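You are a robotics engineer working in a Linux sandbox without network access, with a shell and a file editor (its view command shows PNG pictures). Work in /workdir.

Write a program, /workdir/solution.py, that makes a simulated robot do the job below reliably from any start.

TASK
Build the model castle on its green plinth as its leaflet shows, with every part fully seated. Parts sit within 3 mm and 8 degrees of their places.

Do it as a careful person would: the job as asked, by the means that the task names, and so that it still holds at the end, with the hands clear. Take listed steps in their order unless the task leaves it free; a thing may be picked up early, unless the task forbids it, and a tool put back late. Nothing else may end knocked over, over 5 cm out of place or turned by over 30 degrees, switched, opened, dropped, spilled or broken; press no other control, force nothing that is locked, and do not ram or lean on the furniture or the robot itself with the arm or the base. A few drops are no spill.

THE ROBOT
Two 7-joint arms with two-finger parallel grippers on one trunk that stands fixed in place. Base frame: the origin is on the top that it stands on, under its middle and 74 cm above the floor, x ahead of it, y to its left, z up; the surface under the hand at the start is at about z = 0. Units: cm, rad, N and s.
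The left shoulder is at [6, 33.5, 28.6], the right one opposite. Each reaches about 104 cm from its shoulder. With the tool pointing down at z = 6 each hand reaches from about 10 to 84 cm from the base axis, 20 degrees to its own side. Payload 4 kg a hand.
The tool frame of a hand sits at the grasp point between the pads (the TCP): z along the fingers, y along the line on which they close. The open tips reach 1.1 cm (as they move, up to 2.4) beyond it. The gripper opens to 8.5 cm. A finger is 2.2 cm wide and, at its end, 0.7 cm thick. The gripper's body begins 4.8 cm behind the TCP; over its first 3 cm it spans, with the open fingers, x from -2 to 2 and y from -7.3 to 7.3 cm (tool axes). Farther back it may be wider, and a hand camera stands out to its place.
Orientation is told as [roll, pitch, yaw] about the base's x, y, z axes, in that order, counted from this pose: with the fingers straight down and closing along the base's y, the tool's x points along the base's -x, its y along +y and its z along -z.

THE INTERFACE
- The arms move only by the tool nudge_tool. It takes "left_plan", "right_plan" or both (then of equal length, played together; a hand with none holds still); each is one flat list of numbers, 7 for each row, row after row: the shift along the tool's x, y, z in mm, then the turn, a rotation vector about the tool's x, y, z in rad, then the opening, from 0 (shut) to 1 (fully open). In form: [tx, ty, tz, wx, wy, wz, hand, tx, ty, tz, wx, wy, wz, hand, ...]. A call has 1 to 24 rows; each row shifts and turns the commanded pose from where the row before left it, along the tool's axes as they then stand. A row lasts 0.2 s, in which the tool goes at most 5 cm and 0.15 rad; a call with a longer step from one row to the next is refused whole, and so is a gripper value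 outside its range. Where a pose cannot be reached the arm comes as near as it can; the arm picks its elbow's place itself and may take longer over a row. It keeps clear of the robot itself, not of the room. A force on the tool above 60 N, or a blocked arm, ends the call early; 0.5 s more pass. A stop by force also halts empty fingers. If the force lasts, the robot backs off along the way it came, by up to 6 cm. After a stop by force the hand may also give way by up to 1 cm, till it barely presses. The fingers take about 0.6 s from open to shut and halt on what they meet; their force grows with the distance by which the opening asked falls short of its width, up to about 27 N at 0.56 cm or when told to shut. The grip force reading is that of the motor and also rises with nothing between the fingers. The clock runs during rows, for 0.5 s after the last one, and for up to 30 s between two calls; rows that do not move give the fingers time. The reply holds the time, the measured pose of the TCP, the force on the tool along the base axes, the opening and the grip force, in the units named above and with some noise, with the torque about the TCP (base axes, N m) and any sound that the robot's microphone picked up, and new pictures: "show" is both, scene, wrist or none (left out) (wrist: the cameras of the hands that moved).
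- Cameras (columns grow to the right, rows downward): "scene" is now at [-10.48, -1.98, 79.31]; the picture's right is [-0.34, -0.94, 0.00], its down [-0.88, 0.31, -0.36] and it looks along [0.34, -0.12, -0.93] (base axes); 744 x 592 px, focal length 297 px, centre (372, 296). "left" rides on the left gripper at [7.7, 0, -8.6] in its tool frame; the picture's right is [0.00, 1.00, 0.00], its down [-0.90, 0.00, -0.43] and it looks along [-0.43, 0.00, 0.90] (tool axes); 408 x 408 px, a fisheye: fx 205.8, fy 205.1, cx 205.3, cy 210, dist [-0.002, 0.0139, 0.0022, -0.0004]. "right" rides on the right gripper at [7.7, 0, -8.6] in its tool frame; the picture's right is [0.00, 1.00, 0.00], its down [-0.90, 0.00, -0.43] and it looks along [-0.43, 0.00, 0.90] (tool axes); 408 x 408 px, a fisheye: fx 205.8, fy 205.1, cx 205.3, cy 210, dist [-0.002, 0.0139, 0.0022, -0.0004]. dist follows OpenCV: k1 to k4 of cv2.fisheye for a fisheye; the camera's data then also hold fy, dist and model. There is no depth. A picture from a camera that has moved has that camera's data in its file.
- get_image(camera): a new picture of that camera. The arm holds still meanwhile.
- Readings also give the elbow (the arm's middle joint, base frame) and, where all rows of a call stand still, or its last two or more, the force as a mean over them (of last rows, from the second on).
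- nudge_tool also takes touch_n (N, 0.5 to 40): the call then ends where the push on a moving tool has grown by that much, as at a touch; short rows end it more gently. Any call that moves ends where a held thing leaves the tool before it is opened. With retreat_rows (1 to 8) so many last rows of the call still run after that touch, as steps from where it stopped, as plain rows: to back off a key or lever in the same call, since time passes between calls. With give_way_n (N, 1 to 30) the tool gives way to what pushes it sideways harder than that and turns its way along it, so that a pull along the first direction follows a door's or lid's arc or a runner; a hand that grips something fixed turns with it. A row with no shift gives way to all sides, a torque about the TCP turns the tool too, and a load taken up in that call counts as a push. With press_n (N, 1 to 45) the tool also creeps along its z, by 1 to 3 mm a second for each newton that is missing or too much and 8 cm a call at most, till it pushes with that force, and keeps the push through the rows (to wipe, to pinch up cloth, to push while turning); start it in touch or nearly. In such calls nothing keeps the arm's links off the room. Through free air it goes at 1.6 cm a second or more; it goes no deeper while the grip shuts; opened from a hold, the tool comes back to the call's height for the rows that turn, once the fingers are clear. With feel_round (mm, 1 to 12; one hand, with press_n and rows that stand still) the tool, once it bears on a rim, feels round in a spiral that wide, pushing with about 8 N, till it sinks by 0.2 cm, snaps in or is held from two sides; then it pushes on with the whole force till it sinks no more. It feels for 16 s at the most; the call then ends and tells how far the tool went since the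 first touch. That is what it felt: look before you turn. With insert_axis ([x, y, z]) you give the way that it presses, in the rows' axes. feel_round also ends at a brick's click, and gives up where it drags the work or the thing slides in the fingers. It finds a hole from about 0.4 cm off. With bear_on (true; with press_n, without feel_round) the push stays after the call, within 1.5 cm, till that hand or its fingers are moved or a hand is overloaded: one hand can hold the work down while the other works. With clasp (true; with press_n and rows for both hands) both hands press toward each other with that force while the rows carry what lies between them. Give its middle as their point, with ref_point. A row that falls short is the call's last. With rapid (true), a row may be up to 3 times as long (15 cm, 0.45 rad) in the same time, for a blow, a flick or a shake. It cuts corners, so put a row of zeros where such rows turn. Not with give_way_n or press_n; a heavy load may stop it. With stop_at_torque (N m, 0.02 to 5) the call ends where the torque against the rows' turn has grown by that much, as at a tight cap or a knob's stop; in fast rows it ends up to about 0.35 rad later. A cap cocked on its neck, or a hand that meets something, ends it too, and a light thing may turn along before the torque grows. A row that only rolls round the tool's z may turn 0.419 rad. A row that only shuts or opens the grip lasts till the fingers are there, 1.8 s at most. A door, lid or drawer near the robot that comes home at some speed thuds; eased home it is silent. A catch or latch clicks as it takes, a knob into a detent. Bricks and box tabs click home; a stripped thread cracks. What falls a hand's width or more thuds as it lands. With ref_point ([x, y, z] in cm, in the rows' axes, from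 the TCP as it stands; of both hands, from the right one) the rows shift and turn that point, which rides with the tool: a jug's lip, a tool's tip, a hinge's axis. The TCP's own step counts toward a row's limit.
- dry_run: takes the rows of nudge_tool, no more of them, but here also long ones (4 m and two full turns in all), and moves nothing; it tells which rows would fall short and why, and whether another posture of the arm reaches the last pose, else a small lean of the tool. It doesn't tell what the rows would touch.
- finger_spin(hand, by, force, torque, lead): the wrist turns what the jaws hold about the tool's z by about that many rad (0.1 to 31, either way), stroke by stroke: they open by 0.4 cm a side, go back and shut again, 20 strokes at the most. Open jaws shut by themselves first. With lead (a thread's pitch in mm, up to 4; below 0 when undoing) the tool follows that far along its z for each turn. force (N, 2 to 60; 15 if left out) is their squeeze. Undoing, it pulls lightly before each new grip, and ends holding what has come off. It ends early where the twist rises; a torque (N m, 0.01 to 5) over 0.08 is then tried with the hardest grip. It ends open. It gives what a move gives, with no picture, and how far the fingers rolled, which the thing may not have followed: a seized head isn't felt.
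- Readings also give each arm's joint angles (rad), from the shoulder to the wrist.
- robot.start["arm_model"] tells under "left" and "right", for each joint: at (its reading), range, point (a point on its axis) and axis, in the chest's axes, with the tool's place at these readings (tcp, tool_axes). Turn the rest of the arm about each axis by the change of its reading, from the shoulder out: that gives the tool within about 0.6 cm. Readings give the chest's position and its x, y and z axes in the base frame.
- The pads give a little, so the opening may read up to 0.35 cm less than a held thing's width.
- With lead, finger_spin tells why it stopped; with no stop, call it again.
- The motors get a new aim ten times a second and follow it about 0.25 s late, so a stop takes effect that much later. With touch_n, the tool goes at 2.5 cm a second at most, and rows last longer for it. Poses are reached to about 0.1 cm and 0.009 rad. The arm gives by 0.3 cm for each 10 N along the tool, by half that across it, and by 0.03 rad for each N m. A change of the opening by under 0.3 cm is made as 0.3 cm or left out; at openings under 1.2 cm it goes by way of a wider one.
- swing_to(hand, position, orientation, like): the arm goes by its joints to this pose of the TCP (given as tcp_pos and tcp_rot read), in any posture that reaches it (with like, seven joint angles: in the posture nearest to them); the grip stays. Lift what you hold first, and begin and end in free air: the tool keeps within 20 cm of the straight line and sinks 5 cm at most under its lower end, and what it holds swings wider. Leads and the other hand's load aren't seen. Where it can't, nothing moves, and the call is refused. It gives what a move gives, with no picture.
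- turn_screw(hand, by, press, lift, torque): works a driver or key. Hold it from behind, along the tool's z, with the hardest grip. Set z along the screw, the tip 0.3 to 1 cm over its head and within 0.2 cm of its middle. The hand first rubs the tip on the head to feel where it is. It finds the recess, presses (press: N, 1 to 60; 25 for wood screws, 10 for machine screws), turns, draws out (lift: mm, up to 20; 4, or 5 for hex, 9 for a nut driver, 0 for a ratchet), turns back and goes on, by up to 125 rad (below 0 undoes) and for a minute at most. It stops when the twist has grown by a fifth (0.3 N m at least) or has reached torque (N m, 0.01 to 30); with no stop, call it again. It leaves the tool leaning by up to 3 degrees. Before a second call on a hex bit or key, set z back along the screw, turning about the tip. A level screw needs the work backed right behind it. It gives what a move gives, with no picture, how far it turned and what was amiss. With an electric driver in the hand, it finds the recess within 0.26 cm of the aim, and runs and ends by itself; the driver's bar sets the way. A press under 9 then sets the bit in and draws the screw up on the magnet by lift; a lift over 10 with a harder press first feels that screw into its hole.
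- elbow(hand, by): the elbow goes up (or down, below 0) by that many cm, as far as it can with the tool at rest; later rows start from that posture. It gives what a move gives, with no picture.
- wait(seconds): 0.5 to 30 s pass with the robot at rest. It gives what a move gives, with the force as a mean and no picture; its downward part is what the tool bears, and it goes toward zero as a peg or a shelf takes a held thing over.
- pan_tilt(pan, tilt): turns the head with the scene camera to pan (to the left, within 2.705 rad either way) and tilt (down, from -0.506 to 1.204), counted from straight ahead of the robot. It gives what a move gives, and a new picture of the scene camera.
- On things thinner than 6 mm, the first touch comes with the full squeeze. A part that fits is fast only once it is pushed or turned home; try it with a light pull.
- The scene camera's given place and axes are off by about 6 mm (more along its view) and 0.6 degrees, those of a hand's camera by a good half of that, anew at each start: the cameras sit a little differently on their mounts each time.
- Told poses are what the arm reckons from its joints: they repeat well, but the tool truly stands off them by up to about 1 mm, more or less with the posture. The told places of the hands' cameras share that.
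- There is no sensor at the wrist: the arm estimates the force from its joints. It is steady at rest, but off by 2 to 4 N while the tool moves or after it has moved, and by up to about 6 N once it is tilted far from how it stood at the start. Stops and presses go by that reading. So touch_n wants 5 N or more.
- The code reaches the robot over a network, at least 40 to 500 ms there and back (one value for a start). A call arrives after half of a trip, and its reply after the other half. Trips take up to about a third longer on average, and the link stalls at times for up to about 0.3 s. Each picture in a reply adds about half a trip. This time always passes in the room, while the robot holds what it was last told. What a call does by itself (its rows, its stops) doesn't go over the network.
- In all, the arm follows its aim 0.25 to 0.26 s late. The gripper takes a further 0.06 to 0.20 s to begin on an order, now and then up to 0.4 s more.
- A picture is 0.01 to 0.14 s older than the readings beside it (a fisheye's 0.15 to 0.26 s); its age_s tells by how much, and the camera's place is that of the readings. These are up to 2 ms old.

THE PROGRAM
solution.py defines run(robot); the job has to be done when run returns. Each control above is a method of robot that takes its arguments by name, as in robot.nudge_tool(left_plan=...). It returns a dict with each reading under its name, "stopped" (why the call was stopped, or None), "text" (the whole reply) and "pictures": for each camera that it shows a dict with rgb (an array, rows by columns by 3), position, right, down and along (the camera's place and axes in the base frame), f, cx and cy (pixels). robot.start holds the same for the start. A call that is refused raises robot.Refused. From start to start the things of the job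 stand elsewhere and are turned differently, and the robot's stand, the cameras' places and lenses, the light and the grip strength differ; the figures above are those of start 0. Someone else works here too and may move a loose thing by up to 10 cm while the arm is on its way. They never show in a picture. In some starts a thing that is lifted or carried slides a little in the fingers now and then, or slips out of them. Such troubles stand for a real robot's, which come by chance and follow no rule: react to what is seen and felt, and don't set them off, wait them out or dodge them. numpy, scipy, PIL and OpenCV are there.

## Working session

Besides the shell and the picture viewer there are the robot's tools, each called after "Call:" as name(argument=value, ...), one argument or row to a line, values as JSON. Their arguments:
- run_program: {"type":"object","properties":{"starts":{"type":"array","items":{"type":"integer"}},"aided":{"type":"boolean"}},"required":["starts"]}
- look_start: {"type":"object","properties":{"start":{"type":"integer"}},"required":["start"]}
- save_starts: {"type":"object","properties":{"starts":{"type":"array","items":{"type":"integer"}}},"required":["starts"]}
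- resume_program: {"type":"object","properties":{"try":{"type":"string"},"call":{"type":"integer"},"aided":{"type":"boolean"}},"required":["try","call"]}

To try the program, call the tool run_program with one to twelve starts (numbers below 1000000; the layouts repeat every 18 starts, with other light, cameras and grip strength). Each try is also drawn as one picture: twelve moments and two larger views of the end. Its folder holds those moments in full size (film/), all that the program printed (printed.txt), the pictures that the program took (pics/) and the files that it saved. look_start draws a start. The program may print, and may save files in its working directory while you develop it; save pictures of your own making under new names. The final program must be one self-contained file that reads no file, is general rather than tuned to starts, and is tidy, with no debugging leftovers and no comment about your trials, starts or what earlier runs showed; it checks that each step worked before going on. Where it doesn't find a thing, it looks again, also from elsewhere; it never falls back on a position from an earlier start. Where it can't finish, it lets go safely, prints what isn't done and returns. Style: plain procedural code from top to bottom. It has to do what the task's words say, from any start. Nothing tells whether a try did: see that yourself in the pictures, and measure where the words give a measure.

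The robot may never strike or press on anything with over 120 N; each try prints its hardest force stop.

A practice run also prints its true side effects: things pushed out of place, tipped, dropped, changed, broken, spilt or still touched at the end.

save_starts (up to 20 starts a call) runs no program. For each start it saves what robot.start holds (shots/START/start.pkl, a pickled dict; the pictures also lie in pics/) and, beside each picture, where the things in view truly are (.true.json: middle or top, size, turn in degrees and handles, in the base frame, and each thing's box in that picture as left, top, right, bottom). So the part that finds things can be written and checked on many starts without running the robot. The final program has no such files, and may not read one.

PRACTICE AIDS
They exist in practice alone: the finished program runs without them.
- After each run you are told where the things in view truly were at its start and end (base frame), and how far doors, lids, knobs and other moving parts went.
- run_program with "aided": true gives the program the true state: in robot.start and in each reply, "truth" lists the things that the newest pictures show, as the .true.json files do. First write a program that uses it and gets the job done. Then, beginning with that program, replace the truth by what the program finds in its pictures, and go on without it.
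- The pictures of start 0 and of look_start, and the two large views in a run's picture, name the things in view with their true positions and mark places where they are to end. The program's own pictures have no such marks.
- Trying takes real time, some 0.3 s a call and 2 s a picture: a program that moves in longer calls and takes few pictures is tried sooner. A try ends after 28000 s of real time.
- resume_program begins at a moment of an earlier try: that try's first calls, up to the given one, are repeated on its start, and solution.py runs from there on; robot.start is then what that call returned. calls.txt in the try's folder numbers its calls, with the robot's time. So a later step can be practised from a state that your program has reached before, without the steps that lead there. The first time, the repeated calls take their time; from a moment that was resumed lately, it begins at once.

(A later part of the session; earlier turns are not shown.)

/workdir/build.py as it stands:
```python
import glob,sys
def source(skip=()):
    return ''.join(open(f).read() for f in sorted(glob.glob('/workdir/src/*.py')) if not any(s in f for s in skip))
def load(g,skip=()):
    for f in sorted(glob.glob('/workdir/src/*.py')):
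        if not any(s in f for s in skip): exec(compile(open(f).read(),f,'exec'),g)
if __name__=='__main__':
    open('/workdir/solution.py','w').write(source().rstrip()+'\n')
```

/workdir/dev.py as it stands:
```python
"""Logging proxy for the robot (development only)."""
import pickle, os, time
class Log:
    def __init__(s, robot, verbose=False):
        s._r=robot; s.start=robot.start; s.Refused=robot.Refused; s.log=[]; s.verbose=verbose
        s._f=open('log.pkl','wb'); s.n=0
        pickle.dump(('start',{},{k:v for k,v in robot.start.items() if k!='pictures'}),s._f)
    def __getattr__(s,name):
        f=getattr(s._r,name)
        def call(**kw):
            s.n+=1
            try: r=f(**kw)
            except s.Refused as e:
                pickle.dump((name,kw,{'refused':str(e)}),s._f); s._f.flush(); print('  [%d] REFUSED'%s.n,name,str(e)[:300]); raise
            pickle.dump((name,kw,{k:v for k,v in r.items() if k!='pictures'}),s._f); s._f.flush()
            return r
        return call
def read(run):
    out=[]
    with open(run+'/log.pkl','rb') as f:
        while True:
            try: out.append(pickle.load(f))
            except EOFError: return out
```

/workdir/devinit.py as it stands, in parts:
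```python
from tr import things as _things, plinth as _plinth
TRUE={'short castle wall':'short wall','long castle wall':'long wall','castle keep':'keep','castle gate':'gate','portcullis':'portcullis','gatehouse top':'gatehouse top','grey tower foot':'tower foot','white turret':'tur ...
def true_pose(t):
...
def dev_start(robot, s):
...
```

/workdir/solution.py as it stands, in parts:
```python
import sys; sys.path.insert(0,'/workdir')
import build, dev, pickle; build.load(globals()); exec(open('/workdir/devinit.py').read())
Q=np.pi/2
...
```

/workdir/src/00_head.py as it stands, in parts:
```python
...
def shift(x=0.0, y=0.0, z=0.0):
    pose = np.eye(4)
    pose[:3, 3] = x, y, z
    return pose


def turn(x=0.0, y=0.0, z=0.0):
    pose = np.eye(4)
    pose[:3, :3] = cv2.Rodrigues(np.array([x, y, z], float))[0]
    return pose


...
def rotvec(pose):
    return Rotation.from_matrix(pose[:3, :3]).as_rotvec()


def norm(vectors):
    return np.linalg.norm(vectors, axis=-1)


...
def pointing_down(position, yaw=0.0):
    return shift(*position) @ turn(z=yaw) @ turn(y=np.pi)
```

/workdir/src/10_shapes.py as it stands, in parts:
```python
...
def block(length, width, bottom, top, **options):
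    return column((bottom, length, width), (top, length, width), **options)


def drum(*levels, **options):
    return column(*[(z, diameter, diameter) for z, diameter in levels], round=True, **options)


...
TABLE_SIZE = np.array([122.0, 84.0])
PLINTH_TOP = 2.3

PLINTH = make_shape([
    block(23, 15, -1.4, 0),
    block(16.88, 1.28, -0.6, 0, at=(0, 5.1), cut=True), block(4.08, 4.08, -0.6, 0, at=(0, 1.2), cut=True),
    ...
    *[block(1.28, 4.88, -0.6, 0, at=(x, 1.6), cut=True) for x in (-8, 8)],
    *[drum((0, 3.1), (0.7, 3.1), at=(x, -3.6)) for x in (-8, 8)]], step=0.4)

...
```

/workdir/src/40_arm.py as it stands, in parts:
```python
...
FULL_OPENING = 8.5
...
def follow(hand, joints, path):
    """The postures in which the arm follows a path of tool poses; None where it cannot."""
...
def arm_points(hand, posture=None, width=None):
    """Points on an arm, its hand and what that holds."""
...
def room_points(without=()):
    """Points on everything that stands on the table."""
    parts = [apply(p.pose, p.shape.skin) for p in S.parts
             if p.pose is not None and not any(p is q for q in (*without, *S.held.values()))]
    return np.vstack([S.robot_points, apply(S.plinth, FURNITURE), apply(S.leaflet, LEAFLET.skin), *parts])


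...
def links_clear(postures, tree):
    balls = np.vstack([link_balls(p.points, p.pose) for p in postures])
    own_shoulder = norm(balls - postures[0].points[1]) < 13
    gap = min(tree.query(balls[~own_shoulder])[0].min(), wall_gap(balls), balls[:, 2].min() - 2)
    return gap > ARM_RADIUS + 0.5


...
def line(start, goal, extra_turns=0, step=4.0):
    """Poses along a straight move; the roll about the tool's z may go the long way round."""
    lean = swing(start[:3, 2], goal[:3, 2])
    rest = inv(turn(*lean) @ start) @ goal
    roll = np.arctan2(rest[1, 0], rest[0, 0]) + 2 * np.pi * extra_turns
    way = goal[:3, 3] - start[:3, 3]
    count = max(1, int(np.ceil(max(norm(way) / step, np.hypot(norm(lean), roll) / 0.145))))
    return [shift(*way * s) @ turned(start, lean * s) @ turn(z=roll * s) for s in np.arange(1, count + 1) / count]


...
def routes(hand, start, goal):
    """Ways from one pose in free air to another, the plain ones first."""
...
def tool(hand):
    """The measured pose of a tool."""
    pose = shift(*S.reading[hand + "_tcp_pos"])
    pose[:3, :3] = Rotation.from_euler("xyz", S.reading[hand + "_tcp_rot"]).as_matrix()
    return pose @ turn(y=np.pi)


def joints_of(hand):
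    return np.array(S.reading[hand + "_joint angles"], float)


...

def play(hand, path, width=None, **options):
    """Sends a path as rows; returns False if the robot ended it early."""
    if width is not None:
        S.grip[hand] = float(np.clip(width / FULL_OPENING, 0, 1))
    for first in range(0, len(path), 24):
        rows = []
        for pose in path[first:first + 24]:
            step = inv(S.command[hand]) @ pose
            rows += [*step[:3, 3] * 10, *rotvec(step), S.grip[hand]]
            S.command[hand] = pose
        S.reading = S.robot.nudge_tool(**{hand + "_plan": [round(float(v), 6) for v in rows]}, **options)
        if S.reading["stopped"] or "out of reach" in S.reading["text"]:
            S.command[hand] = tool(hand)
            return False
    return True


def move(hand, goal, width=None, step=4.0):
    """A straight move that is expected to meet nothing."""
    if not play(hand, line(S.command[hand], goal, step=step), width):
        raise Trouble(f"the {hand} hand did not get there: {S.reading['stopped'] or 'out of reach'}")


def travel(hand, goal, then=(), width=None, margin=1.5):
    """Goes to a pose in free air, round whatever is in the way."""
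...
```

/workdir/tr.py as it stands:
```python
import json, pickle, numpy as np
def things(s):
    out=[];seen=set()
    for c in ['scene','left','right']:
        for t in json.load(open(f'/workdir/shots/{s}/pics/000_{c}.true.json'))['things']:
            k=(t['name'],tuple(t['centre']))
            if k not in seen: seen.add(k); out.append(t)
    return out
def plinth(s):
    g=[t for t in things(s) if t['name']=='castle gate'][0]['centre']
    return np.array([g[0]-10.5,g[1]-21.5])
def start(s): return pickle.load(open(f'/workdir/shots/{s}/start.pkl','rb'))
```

View /workdir/runs/010_start4/film.png

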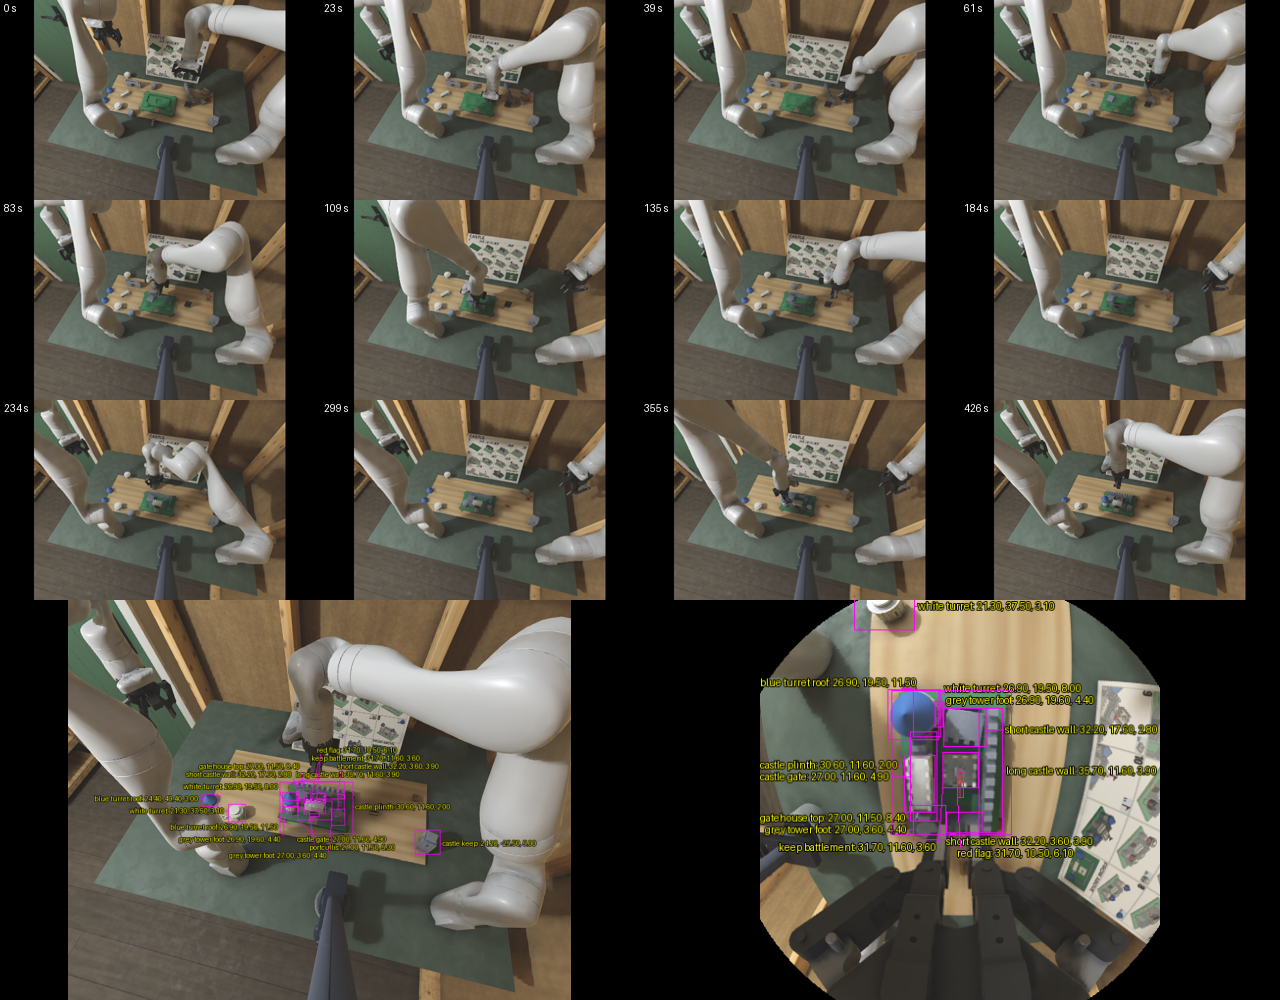

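```bash
cd /workdir
grep -E "hover|fine|touch t" runs/010_start4/printed.txt | cut -c1-75 | head -48; python3 - <<'E'
from tr import *
import cv2
im=np.full((900,1400,3),255,np.uint8)
def px(p): return (int(700-p[1]*10),int(800-p[0]*10))
col={'long':(0,0,0),'short':(120,120,120),'castle k':(0,0,255),'keep':(255,0,255),'gateh':(0,180,0),'grey':(0,140,255),'white':(200,200,0),'blue':(255,0,0)}
R=[]
for s in range(18):
    p=plinth(s)
    for t in things(s):
        for k,c in col.items():
            if t['name'].startswith(k): cv2.circle(im,px(t['centre']),6,c,-1); cv2.putText(im,str(s),(px(t['centre'])[0]+5,px(t['centre'])[1]),0,.35,c); R.append(np.r_[t['centre'][:2],t['centre'][:2]-p])
    cv2.drawMarker(im,px(p),(0,120,0))
for y in(33,-33): cv2.circle(im,px((6,y)),48,(0,0,0)); cv2.circle(im,px((6,y)),230,(180,180,180))
cv2.circle(im,px((0,0)),46,(0,0,0))
for x in range(0,80,10): cv2.putText(im,str(x),px((x,69)),0,.5,(0,0,0))
for y in range(-60,70,10): cv2.putText(im,str(y),px((-8,y)),0,.5,(0,0,0))
R=np.array(R); print(R.min(0),R.max(0),len(R))
cv2.imwrite('v/a.png',im)
E
```

```text
   hover t 16.0 d [-0.06 -0.02  0.83] rot [-0.002  0.     0.   ] F [-0.8, -
   fine t 16.9 d [ 0.05 -0.01  0.96] rot [0. 0. 0.] F [-0.7, -1.1, -1.9] M 
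   fine t 17.8 d [-0.07 -0.01  0.82] rot [0. 0. 0.] F [0.5, -0.3, -0.9] M [
   touch t 20.2 d [-0.05  0.02 -0.03] rot [-0.002  0.003  0.002] F [-1.2, -
   hover t 45.9 d [0.1  0.01 0.17] rot [ 0.005 -0.007 -0.004] F [-1.4, -0.8
   fine t 46.8 d [0.22 0.09 0.98] rot [-0.007 -0.     0.006] F [-0.4, -0.4,
   fine t 47.6 d [0.07 0.18 0.9 ] rot [ 0.003  0.001 -0.004] F [-0.8, -1.5,
   touch t 50.2 d [ 0.1   0.15 -0.2 ] rot [ 0.002  0.001 -0.004] F [0.8, -2
   hover t 72.5 d [ 0.   -0.07  0.07] rot [ 0.002  0.007 -0.002] F [-1.0, -
   fine t 73.4 d [-0.08  0.    0.97] rot [-0.005 -0.003  0.007] F [-1.3, -1
   fine t 74.2 d [0.   0.02 0.79] rot [ 0.003 -0.    -0.001] F [-1.4, -2.2,
   touch t 76.7 d [ 0.07 -0.01 -0.3 ] rot [ 0.003 -0.    -0.001] F [-1.7, -
   hover t 107.8 d [0.09 0.04 0.98] rot [-0.     0.004  0.002] F [1.2, 0.0,
   fine t 108.6 d [0.   0.01 0.82] rot [ 0.002 -0.005  0.002] F [0.5, -0.1,
   fine t 109.5 d [ 0.   -0.03  0.93] rot [-0.     0.004  0.002] F [0.5, 0.
   touch t 111.6 d [0.02 0.05 0.44] rot [-0.     0.002  0.002] F [0.4, 1.3,
   hover t 148.8 d [-0.01  0.01  5.78] rot [0.005 0.    0.002] F [1.6, -1.9
   fine t 149.7 d [-0.05 -0.01  6.36] rot [-0.002 -0.002  0.002] F [-0.4, -
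   fine t 150.7 d [0.13 0.02 6.28] rot [ 0.003 -0.002 -0.007] F [-0.9, -2.7
   touch t 152.6 d [ 0.09 -0.02  5.27] rot [ 0.     0.    -0.005] F [-1.4, 
   hover t 203.5 d [-0.26  0.12  1.41] rot [-0.012  0.002 -0.006] F [0.1, -
   fine t 204.3 d [0.04 0.02 1.67] rot [ 0.    -0.005  0.002] F [-0.7, -0.6
   fine t 205.2 d [0.04 0.05 1.57] rot [-0.003  0.003  0.004] F [-0.2, -0.4
   touch t 208.7 d [ 0.05 -0.02 -0.24] rot [-0.003  0.003  0.004] F [0.4, 0
   hover t 241.9 d [ 0.22 -0.37  0.38] rot [-0.005 -0.005  0.005] F [0.7, -
   fine t 242.8 d [-0.04 -0.02  1.11] rot [ 0.003  0.003 -0.001] F [-0.8, -
   fine t 243.8 d [-0.02  0.02  0.85] rot [ 0.003 -0.003 -0.   ] F [-1.9, -
   touch t 246.4 d [ 0.    0.02 -0.28] rot [ 0.002 -0.004 -0.   ] F [-1.4, 
   hover t 274.3 d [ 0.12 -0.1   0.35] rot [-0.003  0.001 -0.001] F [-0.5, 
   fine t 275.2 d [ 0.09 -0.12  1.09] rot [-0.003  0.001 -0.001] F [-1.0, -
   fine t 276.1 d [ 0.21 -0.09  0.92] rot [-0.003  0.001 -0.001] F [-0.7, -
   touch t 278.9 d [ 0.14 -0.06 -0.18] rot [-0.002  0.002 -0.001] F [0.7, 1
   hover t 318.2 d [-0.04 -0.08  0.72] rot [ 0.01  -0.004 -0.005] F [0.4, -
   fine t 319.2 d [ 0.01 -0.03  1.  ] rot [-0.     0.004 -0.003] F [0.1, 0.
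   fine t 320.1 d [-0.02  0.1   0.95] rot [-0.     0.005  0.006] F [-0.3, 0
   touch t 322.5 d [ 0.    0.05 -0.19] rot [-0.     0.005  0.006] F [0.0, 0
   hover t 348.3 d [-0.21  0.04  0.6 ] rot [-0.001  0.002 -0.008] F [0.2, -
   fine t 349.3 d [ 0.11 -0.03  1.04] rot [ 0.001 -0.009  0.002] F [-0.1, 0
   fine t 350.3 d [ 0.02 -0.03  1.04] rot [-0.001  0.002  0.002] F [-0.1, 0
   touch t 352.7 d [-0.05  0.03 -0.22] rot [-0.001  0.002  0.001] F [1.1, 0
   hover t 385.0 d [ 0.06 -0.14  0.31] rot [-0.002  0.002  0.002] F [0.2, -
   fine t 385.8 d [-0.01 -0.02  0.94] rot [-0.004  0.002  0.002] F [0.6, -1
   fine t 386.7 d [0.02 0.06 1.05] rot [ 0.009 -0.005 -0.007] F [0.8, -0.5,
   touch t 389.2 d [ 0.02  0.02 -0.14] rot [ 0.007 -0.005 -0.007] F [0.2, -
   hover t 413.3 d [0.   0.02 1.7 ] rot [-0.002  0.002  0.002] F [-0.4, 0.0
   fine t 414.2 d [0.01 0.03 1.74] rot [-0.002  0.002  0.002] F [-0.3, 0.0,
   fine t 415.0 d [0.01 0.03 1.74] rot [-0.002  0.002  0.002] F [-0.4, -0.1
   touch t 418.6 d [ 0.01  0.02 -0.23] rot [-0.002  0.002  0.002] F [-1.0, 
[  3.5 -47.7 -22.  -44.7] [56.7 56.1 26.2 41.1] 216
```

View /workdir/v/a.png

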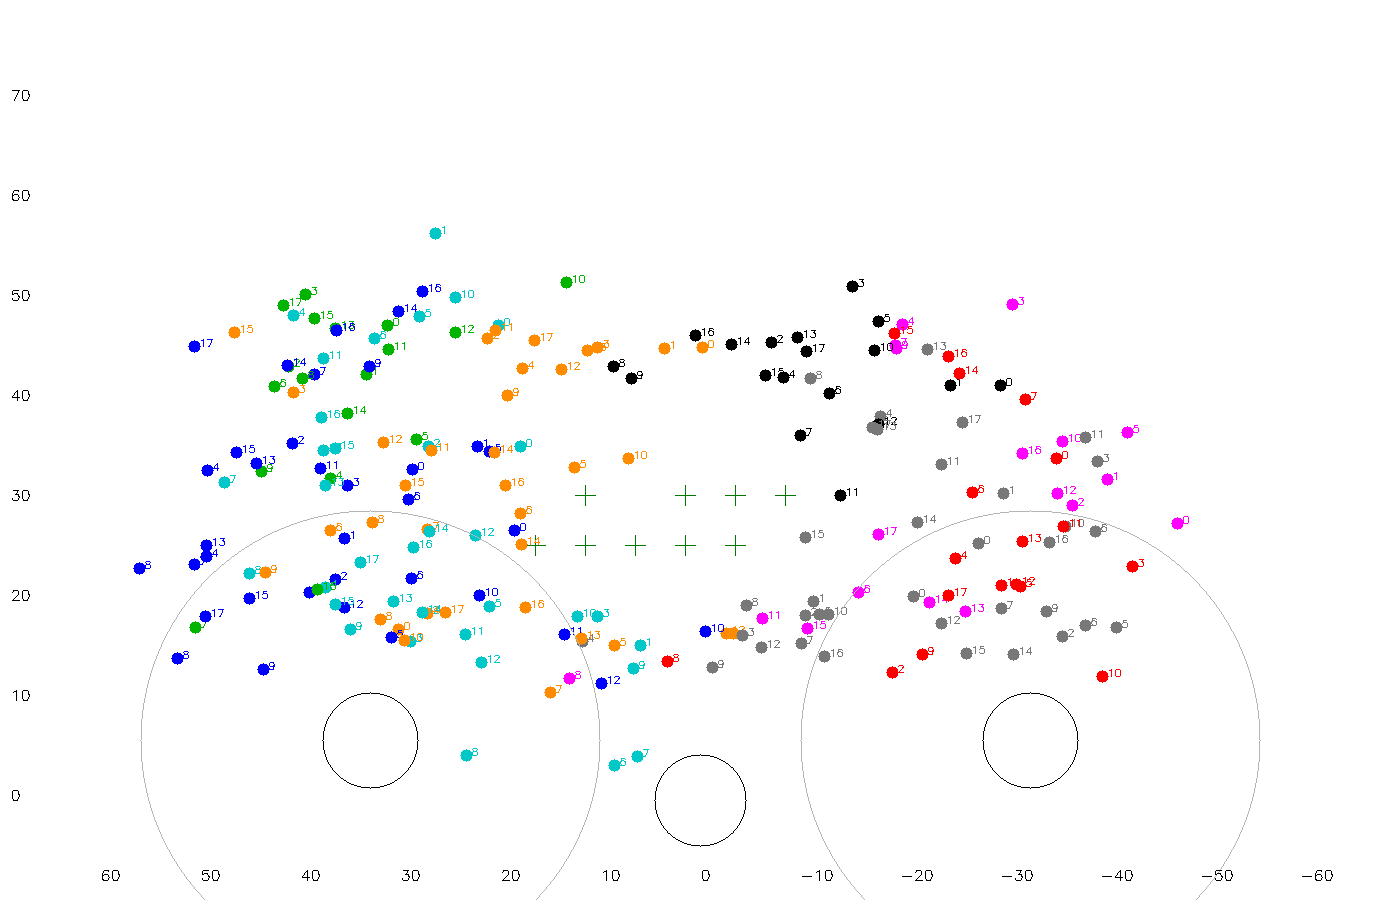

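```bash
cd /workdir; python3 - <<'E'
import re
s=open('src/40_arm.py').read()
old=s[s.index('def play('):s.index('def move(')]
new='''def play(hand, path, width=None, **options):
    """Sends a path as rows; returns False if the robot ended it early."""
    if width is not None:
        S.grip[hand] = float(np.clip(width / FULL_OPENING, 0, 1))
    for first in range(0, len(path), 24):
        rows = []
        for pose in path[first:first + 24]:
            step = inv(S.command[hand]) @ pose
            rows += [*step[:3, 3] * 10, *rotvec(step), S.grip[hand]]
            S.command[hand] = pose
        S.reading = S.robot.nudge_tool(**{hand + "_plan": [round(float(v), 6) for v in rows]}, **options)
        ended = S.reading["stopped"] or "out of reach" in S.reading["text"]
        lag = inv(S.command[hand]) @ tool(hand)
        share = 1 if ended or norm(lag[:3, 3]) > 0.2 else 0.3  # small lags are mostly play in the joints
        S.command[hand] = S.command[hand] @ shift(*lag[:3, 3] * share) @ turn(*rotvec(lag) * share)
        if ended:
            return False
    return True


'''
s=s.replace(old,new).replace('/ 0.145))))','/ 0.135))))')
open('src/40_arm.py','w').write(s)
s=open('src/10_shapes.py').read().replace('PLINTH_TOP = 2.3','PLINTH_TOP = 2.2').replace('block(23, 15, -1.4, 0)','block(23, 15, -1.3, 0)').replace('drum((0, 3.1), (0.7, 3.1), at=(x, -3.6))','drum((0, 3.1), (0.65, 3.1), (0.8, 2.8), at=(x, -3.6))')
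open('src/10_shapes.py','w').write(s)
s=open('devinit.py').read().replace('2.3)','2.2)')
open('devinit.py','w').write(s)
E
cat > fake.py <<'E'
"""Kinematic stand-in for the robot (development only); exec() after build.load."""
from tr import start as _start
class FakeRobot:
    class Refused(Exception): pass
    def __init__(s,n):
        s.start=_start(n); s.r={k:v for k,v in s.start.items() if k!='pictures'}; s.calls=0; s.rows=0
        s.q={h:np.array(s.start[h+'_joint angles']) for h in HANDS}; s.cmd={}
        for h in HANDS:
            p=shift(*s.r[h+'_tcp_pos']); p[:3,:3]=Rotation.from_euler('xyz',s.r[h+'_tcp_rot']).as_matrix(); s.cmd[h]=p@turn(y=np.pi)
    def nudge_tool(s,**kw):
        s.calls+=1; s.r=dict(s.r); s.r['stopped']=None; s.r['text']=''
        for h in HANDS:
            if h+'_plan' not in kw: continue
            R=np.array(kw[h+'_plan']).reshape(-1,7); assert len(R)<=24; s.rows+=len(R)
            for r in R:
                assert norm(r[:3])<=50 and norm(r[3:6])<=.15,r
                g=s.cmd[h]@shift(*r[:3]/10)@turn(*r[3:6]); P=follow(h,s.q[h],[g])
                if P is None: s.r['text']='out of reach'; break
                s.cmd[h]=g; s.q[h]=P[0].joints
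            s.r[h+'_tcp_pos']=s.cmd[h][:3,3].copy(); s.r[h+'_tcp_rot']=Rotation.from_matrix((s.cmd[h]@turn(y=-np.pi))[:3,:3]).as_euler('xyz')
            s.r[h+'_joint angles']=s.q[h]; s.r[h+'_grip_width']=R[-1,6]*8.5
        return s.r
    def get_image(s,camera): return {}
    def pan_tilt(s,**k): return s.r
E
cat > survey_exp.py <<'E'
def park(h): travel(h,pointing_down((38,SIDE[h]*(36 if h=='left' else min(36,48-S.plinth[1,3])),42),SIDE[h]*.3))
def do_survey(robot):
    px,py=S.plinth[:2,3]
    for h in ('right','left'):
        park(OTHER[h]); s=SIDE[h]
        spots=[(12,40),(2,30),(-8,40),(-8,20),(12,20),(2,10),(12*s+2-0*s,0)]
        spots[-1]=(12,0) if s>0 else (-8,0)
        for dx,dy in spots:
            for extra in (0,3,6,9,None):
                if extra is None: print('skip',h,dx,dy); break
                try: travel(h,pointing_down((px+dx+7.7+extra,py+s*dy,22))); robot.get_image(camera=h); break
                except Trouble as e: print(h,dx,dy,extra,e)
        for yaw in (0,1.57,3.14):
            for back in (0,3,6,None):
                if back is None: print('skip',h,yaw); break
                T=pointing_down((px+back,py,11+back),s*yaw)@shift(x=-6)
                try: travel(h,T); robot.get_image(camera=h); break
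                except Trouble as e: print(h,yaw,back,e)
    park('left')
    for pan in (0.3,-.3): S.reading=robot.pan_tilt(pan=pan,tilt=1.2)
E
cat > t1.py <<'E'
import build,time; build.load(globals()); exec(open('devinit.py').read()); exec(open('fake.py').read()); exec(open('survey_exp.py').read())
for s in range(18):
    t=time.time(); r=FakeRobot(s); dev_start(r,s); print('--',s,S.plinth[:2,3])
    try: do_survey(r)
    except Trouble as e: print('FAIL',e)
    print(r.calls,r.rows,round(time.time()-t,1))
E
python3 t1.py
```

```text
-- 0 [30.5 -8.5]
left -8 40 0 no clear way for the left hand
left -8 40 3 no clear way for the left hand
left -8 40 6 no clear way for the left hand
25 257 1.9
-- 1 [30.5 -3.5]
left 3.14 0 no clear way for the left hand
left 3.14 3 no clear way for the left hand
FAIL no clear way for the left hand
26 323 2.4
-- 2 [30.5  1.5]
27 344 1.6
-- 3 [30.5  1.5]
27 341 1.5
-- 4 [30.5 11.5]
28 356 1.4
-- 5 [30.5 -3.5]
29 401 1.6
-- 6 [25.5  1.5]
right -8 40 0 no clear way for the right hand
right -8 40 3 no clear way for the right hand
27 331 1.6
-- 7 [25.5 11.5]
29 397 1.8
-- 8 [25.5 16.5]
left 1.57 0 no clear way for the left hand
left 3.14 0 no clear way for the left hand
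27 311 2.0
-- 9 [25.5  6.5]
left 12 0 0 no clear way for the left hand
left 12 0 3 no clear way for the left hand
left 12 0 6 no clear way for the left hand
left 12 0 9 no clear way for the left hand
skip left 12 0
left 0 0 no clear way for the left hand
left 0 3 no clear way for the left hand
left 0 6 no clear way for the left hand
skip left 0
24 267 2.8
-- 10 [30.5 -8.5]
left -8 40 0 no clear way for the left hand
left -8 40 3 no clear way for the left hand
left -8 40 6 no clear way for the left hand
27 341 2.3
-- 11 [30.5  1.5]
left 12 0 0 no clear way for the left hand
left 12 0 3 no clear way for the left hand
left 12 0 6 no clear way for the left hand
left 12 0 9 no clear way for the left hand
skip left 12 0
left 0 0 no clear way for the left hand
left 0 3 no clear way for the left hand
left 0 6 no clear way for the left hand
skip left 0
left 1.57 0 no clear way for the left hand
left 1.57 3 no clear way for the left hand
left 1.57 6 no clear way for the left hand
skip left 1.57
left 3.14 0 no clear way for the left hand
left 3.14 3 no clear way for the left hand
left 3.14 6 no clear way for the left hand
skip left 3.14
23 292 4.1
-- 12 [25.5 -3.5]
right 2 30 0 no clear way for the right hand
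31 508 2.2
-- 13 [30.5 11.5]
26 277 1.3
-- 14 [30.5  1.5]
26 298 1.3
-- 15 [30.5 11.5]
32 459 2.1
-- 16 [30.5  1.5]
27 340 1.5
-- 17 [30.5 11.5]
26 262 1.2
```

```bash
cd /workdir; cat kin.py; cat > t1.py <<'E'
import build,time; build.load(globals()); exec(open('devinit.py').read()); exec(open('fake.py').read()); exec(open('survey_exp.py').read())
np.set_printoptions(precision=2,suppress=True,linewidth=200)
_t=travel
def travel(h,g,**k):
    try: _t(h,g,**k); print(h,g[:3,3],joints_of(h))
    except Trouble:
        print('FAIL',h,g[:3,3],joints_of(h),joints_of(OTHER[h]))
        pts=np.vstack([room_points(),arm_points(OTHER[h])]); tree=cKDTree(pts)
        for i,p in enumerate(routes(h,S.command[h],g)):
            if i%3: continue
            q=joints_of(h); P=[]
            for x in p:
                r=follow(h,q,[x])
                if r is None: break
                q=r[0].joints; P+=r
            print('    ',len(P),len(p),q,P and links_clear(P,tree))
        raise
for s in (11,):
    t=time.time(); r=FakeRobot(s); dev_start(r,s); print('--',s,S.plinth[:2,3],joints_of('left')); print(S.arm_model['left']['range'].T,S.arm_model['right']['range'].T)
    do_survey(r)
E
python3 t1.py | head -50
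```

```text
import numpy as np
from scipy.spatial.transform import Rotation as Rot
def fk(model, q, base=np.array([0,0,28.57])):
    R=np.eye(3); t=np.zeros(3); pts=[]; axes=[]
    for a,p,at,qi in zip(model['axis'],model['point'],model['at'],q):
        a=np.array(a)/np.linalg.norm(a); p=np.array(p)
        pts.append(R@p+t+base); axes.append(R@a)
        Ri=Rot.from_rotvec(a*(qi-at)).as_matrix()
        t=R@(p-Ri@p)+t; R=R@Ri
    return R@np.array(model['tcp'])+t+base, R@np.array(model['tool_axes']).T, np.array(pts), np.array(axes)
if __name__=='__main__':
    from tr import *
    np.set_printoptions(precision=3,suppress=True)
    for s in (0,9):
      d=start(s)
      for h in ('left','right'):
        p,R,pts,ax=fk(d['arm_model'][h],np.zeros(7))
        print(h,p,'\n',R,'\n',np.hstack([pts,ax]))
SIGN={'left':np.array([-1,1,1,1,1,1,1.]),'right':np.array([1,1,-1,1,-1,1,-1.])}
SH={'left':np.array([6,33.,28.57]),'right':np.array([6,-33.,28.57])}
L1,L2,L3=42.08,31.44,30.95
LIM=np.array([3.054,2.199,3.054,2.53,3.054,2.042,3.054])
def ik(h,p,R,sw):
    """all 4 branches for swivel sw (0 = elbow up)"""
    W=np.array(p)-L3*R[:,2]; d=W-SH[h]; D=np.linalg.norm(d); e=d/D
    c=(L1*L1+D*D-L2*L2)/(2*L1*D)
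    if abs(c)>1: return []
    up=np.array([0,0,1.])-e*e[2]; up/=np.linalg.norm(up)
    o=up*np.cos(sw)+np.cross(e,up)*np.sin(sw)
    u=e*c+o*np.sqrt(1-c*c); f=(d-L1*u)/L2
    n=np.cross(o,e)
    Ru=np.array([np.cross(n,u),n,u]).T; Rf=np.array([np.cross(n,f),n,f]).T
    a=Rot.from_matrix(Ru).as_euler('ZYZ'); b=Rot.from_matrix(Rf.T@R@np.diag([-1,-1,1.])).as_euler('ZYZ')
    out=[]
    for fa in (0,1):
        for fb in (0,1):
            A=a*[1,-1,1]+[np.pi,0,np.pi] if fa else a
            B=b*[1,-1,1]+[np.pi,0,np.pi] if fb else b
            q=np.r_[A,np.arccos(np.clip(u@f,-1,1)),B]*SIGN[h]
            out.append((q+np.pi)%(2*np.pi)-np.pi)
    return out
def swivel(h,q,model):
    p,R,pts,ax=fk(model,q)
    d=pts[5]-SH[h]; e=d/np.linalg.norm(d)
    up=np.array([0,0,1.])-e*e[2]; up/=np.linalg.norm(up)
    o=pts[3]-SH[h]
    return np.arctan2(o@np.cross(e,up),o@up)
-- 11 [30.5  1.5] [ 2.31 -0.61  1.36  1.68  0.59  1.6   2.16]
[[-3.05 -2.2  -3.05  0.03 -3.05 -2.04 -3.05]
 [ 3.05  2.2   3.05  2.53  3.05  2.04  3.05]] [[-3.05 -2.2  -3.05  0.03 -3.05 -2.04 -3.05]
 [ 3.05  2.2   3.05  2.53  3.05  2.04  3.05]]
left [38. 36. 42.] [ 1.89 -0.59  1.16  1.5   0.56  1.85  2.21]
right [ 50.2 -38.5  22. ] [ 0.39  0.47  0.76  1.66 -0.35  1.15 -2.68]
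right [ 40.2 -28.5  22. ] [-0.33  0.24 -0.55  1.93  0.14  1.01  2.86]
right [ 30.2 -38.5  22. ] [-0.19 -0.03  0.04  2.2   0.    0.97 -2.91]
right [ 30.2 -18.5  22. ] [ 0.27  0.06 -0.28  2.11  0.02  0.98  2.58]
right [ 50.2 -18.5  22. ] [ 0.19  0.46 -0.19  1.57  0.09  1.13  2.75]
right [40.2 -8.5 22. ] [ 0.44  0.37 -0.24  1.71  0.1   1.07  2.43]
right [30.2  1.5 22. ] [ 0.74  0.37 -0.3   1.71  0.12  1.08  2.07]
right [36.5  1.5 11. ] [ 0.68  0.6  -0.24  1.74  0.19  0.82  2.13]
right [30.5 -4.5 11. ] [ 0.99  0.44  0.18  2.03 -0.13  0.68  0.84]
right [24.5   1.49 11.  ] [ 1.52  0.52  0.61  2.   -0.43  0.76 -0.65]
right [ 38. -36.  42.] [ 0.93 -0.01  1.04  1.5   0.01  1.64  2.95]
left [50.2 41.5 22. ] [ 2.15 -0.98  1.52  1.65  0.98  1.57  2.47]
left [40.2 31.5 22. ] [ 2.16 -0.84  1.4   1.98  0.83  1.42  2.13]
left [30.2 41.5 22. ] [ 1.68 -0.92  1.1   2.2   0.79  1.51  2.27]
left [30.2 21.5 22. ] [ 2.27 -0.57  1.33  2.18  0.6   1.19  1.9 ]
left [50.2 21.5 22. ] [ 2.61 -0.82  1.75  1.63  0.81  1.4   2.18]
left [40.2 11.5 22. ] [ 2.81 -0.7   1.73  1.8   0.72  1.29  1.88]
FAIL left [50.2  1.5 22. ] [ 2.81 -0.7   1.73  1.8   0.72  1.29  1.88] [ 0.93 -0.01  1.04  1.5   0.01  1.64  2.95]
     1 4 [ 2.91 -0.75  1.79  1.69  0.75  1.33  1.89] True
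     1 4 [ 2.91 -0.75  1.79  1.69  0.75  1.33  1.89] True
     3 8 [ 2.89 -0.69  1.74  1.59  0.69  1.45  1.94] True
     5 12 [ 2.9  -0.63  1.69  1.38  0.62  1.65  2.02] True
     7 10 [ 2.93 -0.71  1.79  1.61  0.71  1.4   1.93] True
     7 10 [ 2.93 -0.71  1.79  1.61  0.71  1.4   1.93] True
     8 12 [ 2.98 -0.72  1.8   1.49  0.7   1.48  1.96] True
     11 18 [ 2.92 -0.66  1.74  1.46  0.65  1.56  1.99] True
left 12 0 0 no clear way for the left hand
FAIL left [53.2  1.5 22. ] [ 2.81 -0.7   1.73  1.8   0.72  1.29  1.88] [ 0.93 -0.01  1.04  1.5   0.01  1.64  2.95]
     2 5 [ 2.97 -0.79  1.83  1.58  0.78  1.38  1.92] True
     2 5 [ 2.97 -0.79  1.83  1.58  0.78  1.38  1.92] True
     4 9 [ 2.96 -0.74  1.79  1.48  0.72  1.49  1.97] True
     5 13 [ 2.89 -0.62  1.68  1.39  0.62  1.65  2.02] True
     7 10 [ 2.94 -0.74  1.8   1.56  0.72  1.42  1.95] True
     7 10 [ 2.94 -0.74  1.8   1.56  0.72  1.42  1.95] True
     8 13 [ 2.94 -0.71  1.78  1.51  0.7   1.48  1.98] True
     11 18 [ 2.94 -0.68  1.76  1.41  0.66  1.58  2.01] True
left 12 0 3 no clear way for the left hand
FAIL left [56.2  1.5 22. ] [ 2.81 -0.7   1.73  1.8   0.72  1.29  1.88] [ 0.93 -0.01  1.04  1.5   0.01  1.64  2.95]
     2 5 [ 2.98 -0.81  1.84  1.55  0.79  1.39  1.94] True
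     2 5 [ 2.98 -0.81  1.84  1.55  0.79  1.39  1.94] True
     4 9 [ 2.98 -0.76  1.8   1.45  0.74  1.51  1.99] True
     5 13 [ 2.89 -0.63  1.69  1.37  0.63  1.66  2.03] True
     8 11 [ 2.99 -0.79  1.84  1.46  0.76  1.46  1.99] True
     8 11 [ 2.99 -0.79  1.84  1.46  0.76  1.46  1.99] True
     8 14 [ 2.9  -0.71  1.77  1.52  0.69  1.48  1.99] TrueException ignored on flushing sys.stdout:
BrokenPipeError: [Errno 32] Broken pipe
```

```bash
cd /workdir; cat > t1.py <<'E'
import dev,glob,numpy as np
np.set_printoptions(precision=2,suppress=True,linewidth=200)
for r in sorted(glob.glob('runs/*')):
    try: L=dev.read(r)
    except Exception: continue
    last=None
    for n,kw,rep in L:
        if n in('swing_to','elbow') :
            h=kw['hand']; print(r,n,rep.get('time',0)-last['time'],last[h+'_tcp_pos'],rep.get(h+'_tcp_pos'),last[h+'_joint angles'],rep.get(h+'_joint angles'),rep.get('refused'))
        if 'time' in rep and 'left_tcp_pos' in rep: last=rep
L=dev.read('runs/010_start4')
for i,(n,kw,rep) in enumerate(L):
    if n=='nudge_tool' and i%12==0: print(i,np.array(rep['left_joint angles']),np.array(rep['right_joint angles']))
E
python3 t1.py
```

```text
runs/006_start10 swing_to 4.300000000000001 [44.63, 10.85, 28.63] [39.97, 20.0, 24.98] [0.089, 0.421, -0.642, 1.482, 0.255, 1.325, 2.393] [0.356, 0.199, -0.009, 1.831, 0.002, 1.115, 1.208] None
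runs/006_start10 swing_to 5.0 [39.95, 19.85, 24.91] [40.02, 20.03, 24.99] [0.346, 0.201, -0.024, 1.831, 0.005, 1.114, 1.203] [1.344, 0.391, 1.339, 1.864, -0.414, 1.211, 1.703] None
runs/006_start10 swing_to 7.5 [40.01, 19.93, 24.99] [39.96, 19.95, 24.95] [1.34, 0.394, 1.332, 1.859, -0.41, 1.215, 1.693] [-0.538, 0.492, -1.295, 1.805, 0.497, 1.237, 0.668] None
runs/006_start10 swing_to 5.0 [40.0, 19.9, 25.04] [40.0, 19.97, 24.97] [-0.534, 0.489, -1.293, 1.803, 0.499, 1.237, 0.667] [0.368, 0.197, 0.005, 1.833, 0.0, 1.114, 1.208] None
runs/006_start10 swing_to 4.200000000000003 [40.0, 19.99, 24.97] [39.99, 19.97, 25.04] [1.325, 0.375, 1.295, 1.861, -0.386, 1.201, -3.056] [0.384, 0.195, 0.028, 1.833, -0.009, 1.114, -1.995] None
runs/006_start10 swing_to 13.199999999999989 [39.99, 19.97, 25.04] [39.99, 20.02, 25.01] [0.384, 0.195, 0.028, 1.833, -0.009, 1.114, -1.995] [0.309, 0.195, -0.058, 1.834, 0.009, 1.108, 2.272] None
runs/006_start10 swing_to 9.100000000000009 [39.99, 20.02, 25.01] [25.01, -0.02, 22.02] [0.309, 0.195, -0.058, 1.834, 0.009, 1.108, 2.272] [0.696, 0.625, -0.005, 1.518, -0.428, 1.571, -0.567] None
runs/006_start10 swing_to 2.799999999999997 [25.01, -0.02, 22.02] [20.01, 14.03, 22.0] [0.696, 0.625, -0.005, 1.518, -0.428, 1.571, -0.567] [0.243, 0.257, 0.0, 2.166, -0.529, 1.274, -0.539] None
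runs/006_start10 swing_to 8.799999999999997 [20.01, 14.03, 22.0] [5.97, 14.99, 24.99] [0.243, 0.257, 0.0, 2.166, -0.529, 1.274, -0.539] [-1.571, 0.515, -3.023, 2.429, 0.031, 0.925, -3.049] None
runs/006_start10 swing_to 8.5 [5.97, 14.99, 24.99] [22.02, 0.02, 41.98] [-1.571, 0.515, -3.023, 2.429, 0.031, 0.925, -3.049] [0.62, 0.483, -0.162, 1.169, -0.518, 2.054, -0.895] None
runs/007_start10 swing_to 4.7 [40.05, 24.99, 35.01] [39.97, 26.34, 28.49] [-0.312, 0.131, -0.618, 1.606, 0.077, 1.431, 2.833] [-0.651, 0.805, -0.042, 1.96, -0.97, 1.761, 2.815] None
12 [ 0.19  0.52  1.41  1.69 -0.52  1.39 -2.84] [ 0.9   0.6  -0.07  1.8   0.06  0.74  2.14]
24 [ 0.19  0.52  1.41  1.69 -0.52  1.39 -2.84] [ 0.87  0.49 -0.12  1.73  0.07  0.92  2.13]
60 [ 0.19  0.52  1.41  1.69 -0.52  1.39 -2.84] [ 1.11  0.62  0.23  1.35 -0.15  1.19  0.71]
72 [ 0.19  0.52  1.41  1.69 -0.52  1.39 -2.84] [ 1.1   0.76  0.2   1.5  -0.17  0.9   0.73]
84 [ 0.43  0.47  0.58  2.14 -0.41  0.65 -1.14] [ 0.34  0.02  0.37  1.96 -0.01  1.16  2.18]
108 [ 0.1   0.44  1.22  1.69 -0.43  1.32 -2.93] [ 0.8   0.46  0.08  2.1  -0.07  0.58  0.9 ]
120 [ 0.1   0.44  1.22  1.69 -0.43  1.32 -2.93] [ 1.15  0.57  0.03  1.58 -0.02  0.99  0.45]
132 [ 0.16  0.21  0.39  2.34 -0.15  0.62 -0.48] [0.22 0.02 0.25 1.95 0.   1.17 2.17]
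144 [ 0.78  0.29 -0.02  2.25  0.02  0.59 -0.81] [0.22 0.02 0.25 1.95 0.   1.17 2.17]
156 [0.05 0.02 0.06 1.94 0.01 1.18 2.15] [0.22 0.02 0.25 1.95 0.   1.17 2.17]
168 [-0.38  0.25  0.43  1.68 -0.1   1.23  2.98] [ 1.27  0.56  0.32  1.92 -0.26  0.7   0.08]
180 [-0.38  0.25  0.43  1.68 -0.1   1.23  2.98] [ 1.29  0.45  0.34  1.84 -0.18  0.87  0.  ]
216 [ 0.1   0.4   0.37  1.72 -0.15  1.05  2.15] [ 0.25  0.02  0.28  1.96 -0.01  1.17  2.18]
228 [ 0.74  0.25  0.2   2.42 -0.1   0.48  0.41] [ 0.25  0.02  0.28  1.96 -0.01  1.17  2.18]
240 [-0.6   0.51 -0.07  2.27  0.09  0.36  2.25] [ 0.25  0.02  0.28  1.96 -0.01  1.17  2.18]
264 [-0.55  0.25  0.22  1.68 -0.06  1.22  2.92] [ 0.33  0.7   0.05  1.9  -0.06  0.55  2.54]
288 [-0.55  0.25  0.22  1.67 -0.06  1.22  2.93] [ 0.5   0.53  0.29  2.09 -0.27  0.56  1.55]
300 [-0.55  0.25  0.22  1.67 -0.06  1.22  2.93] [ 1.18  0.61  0.22  1.48 -0.14  1.06  0.65]
```

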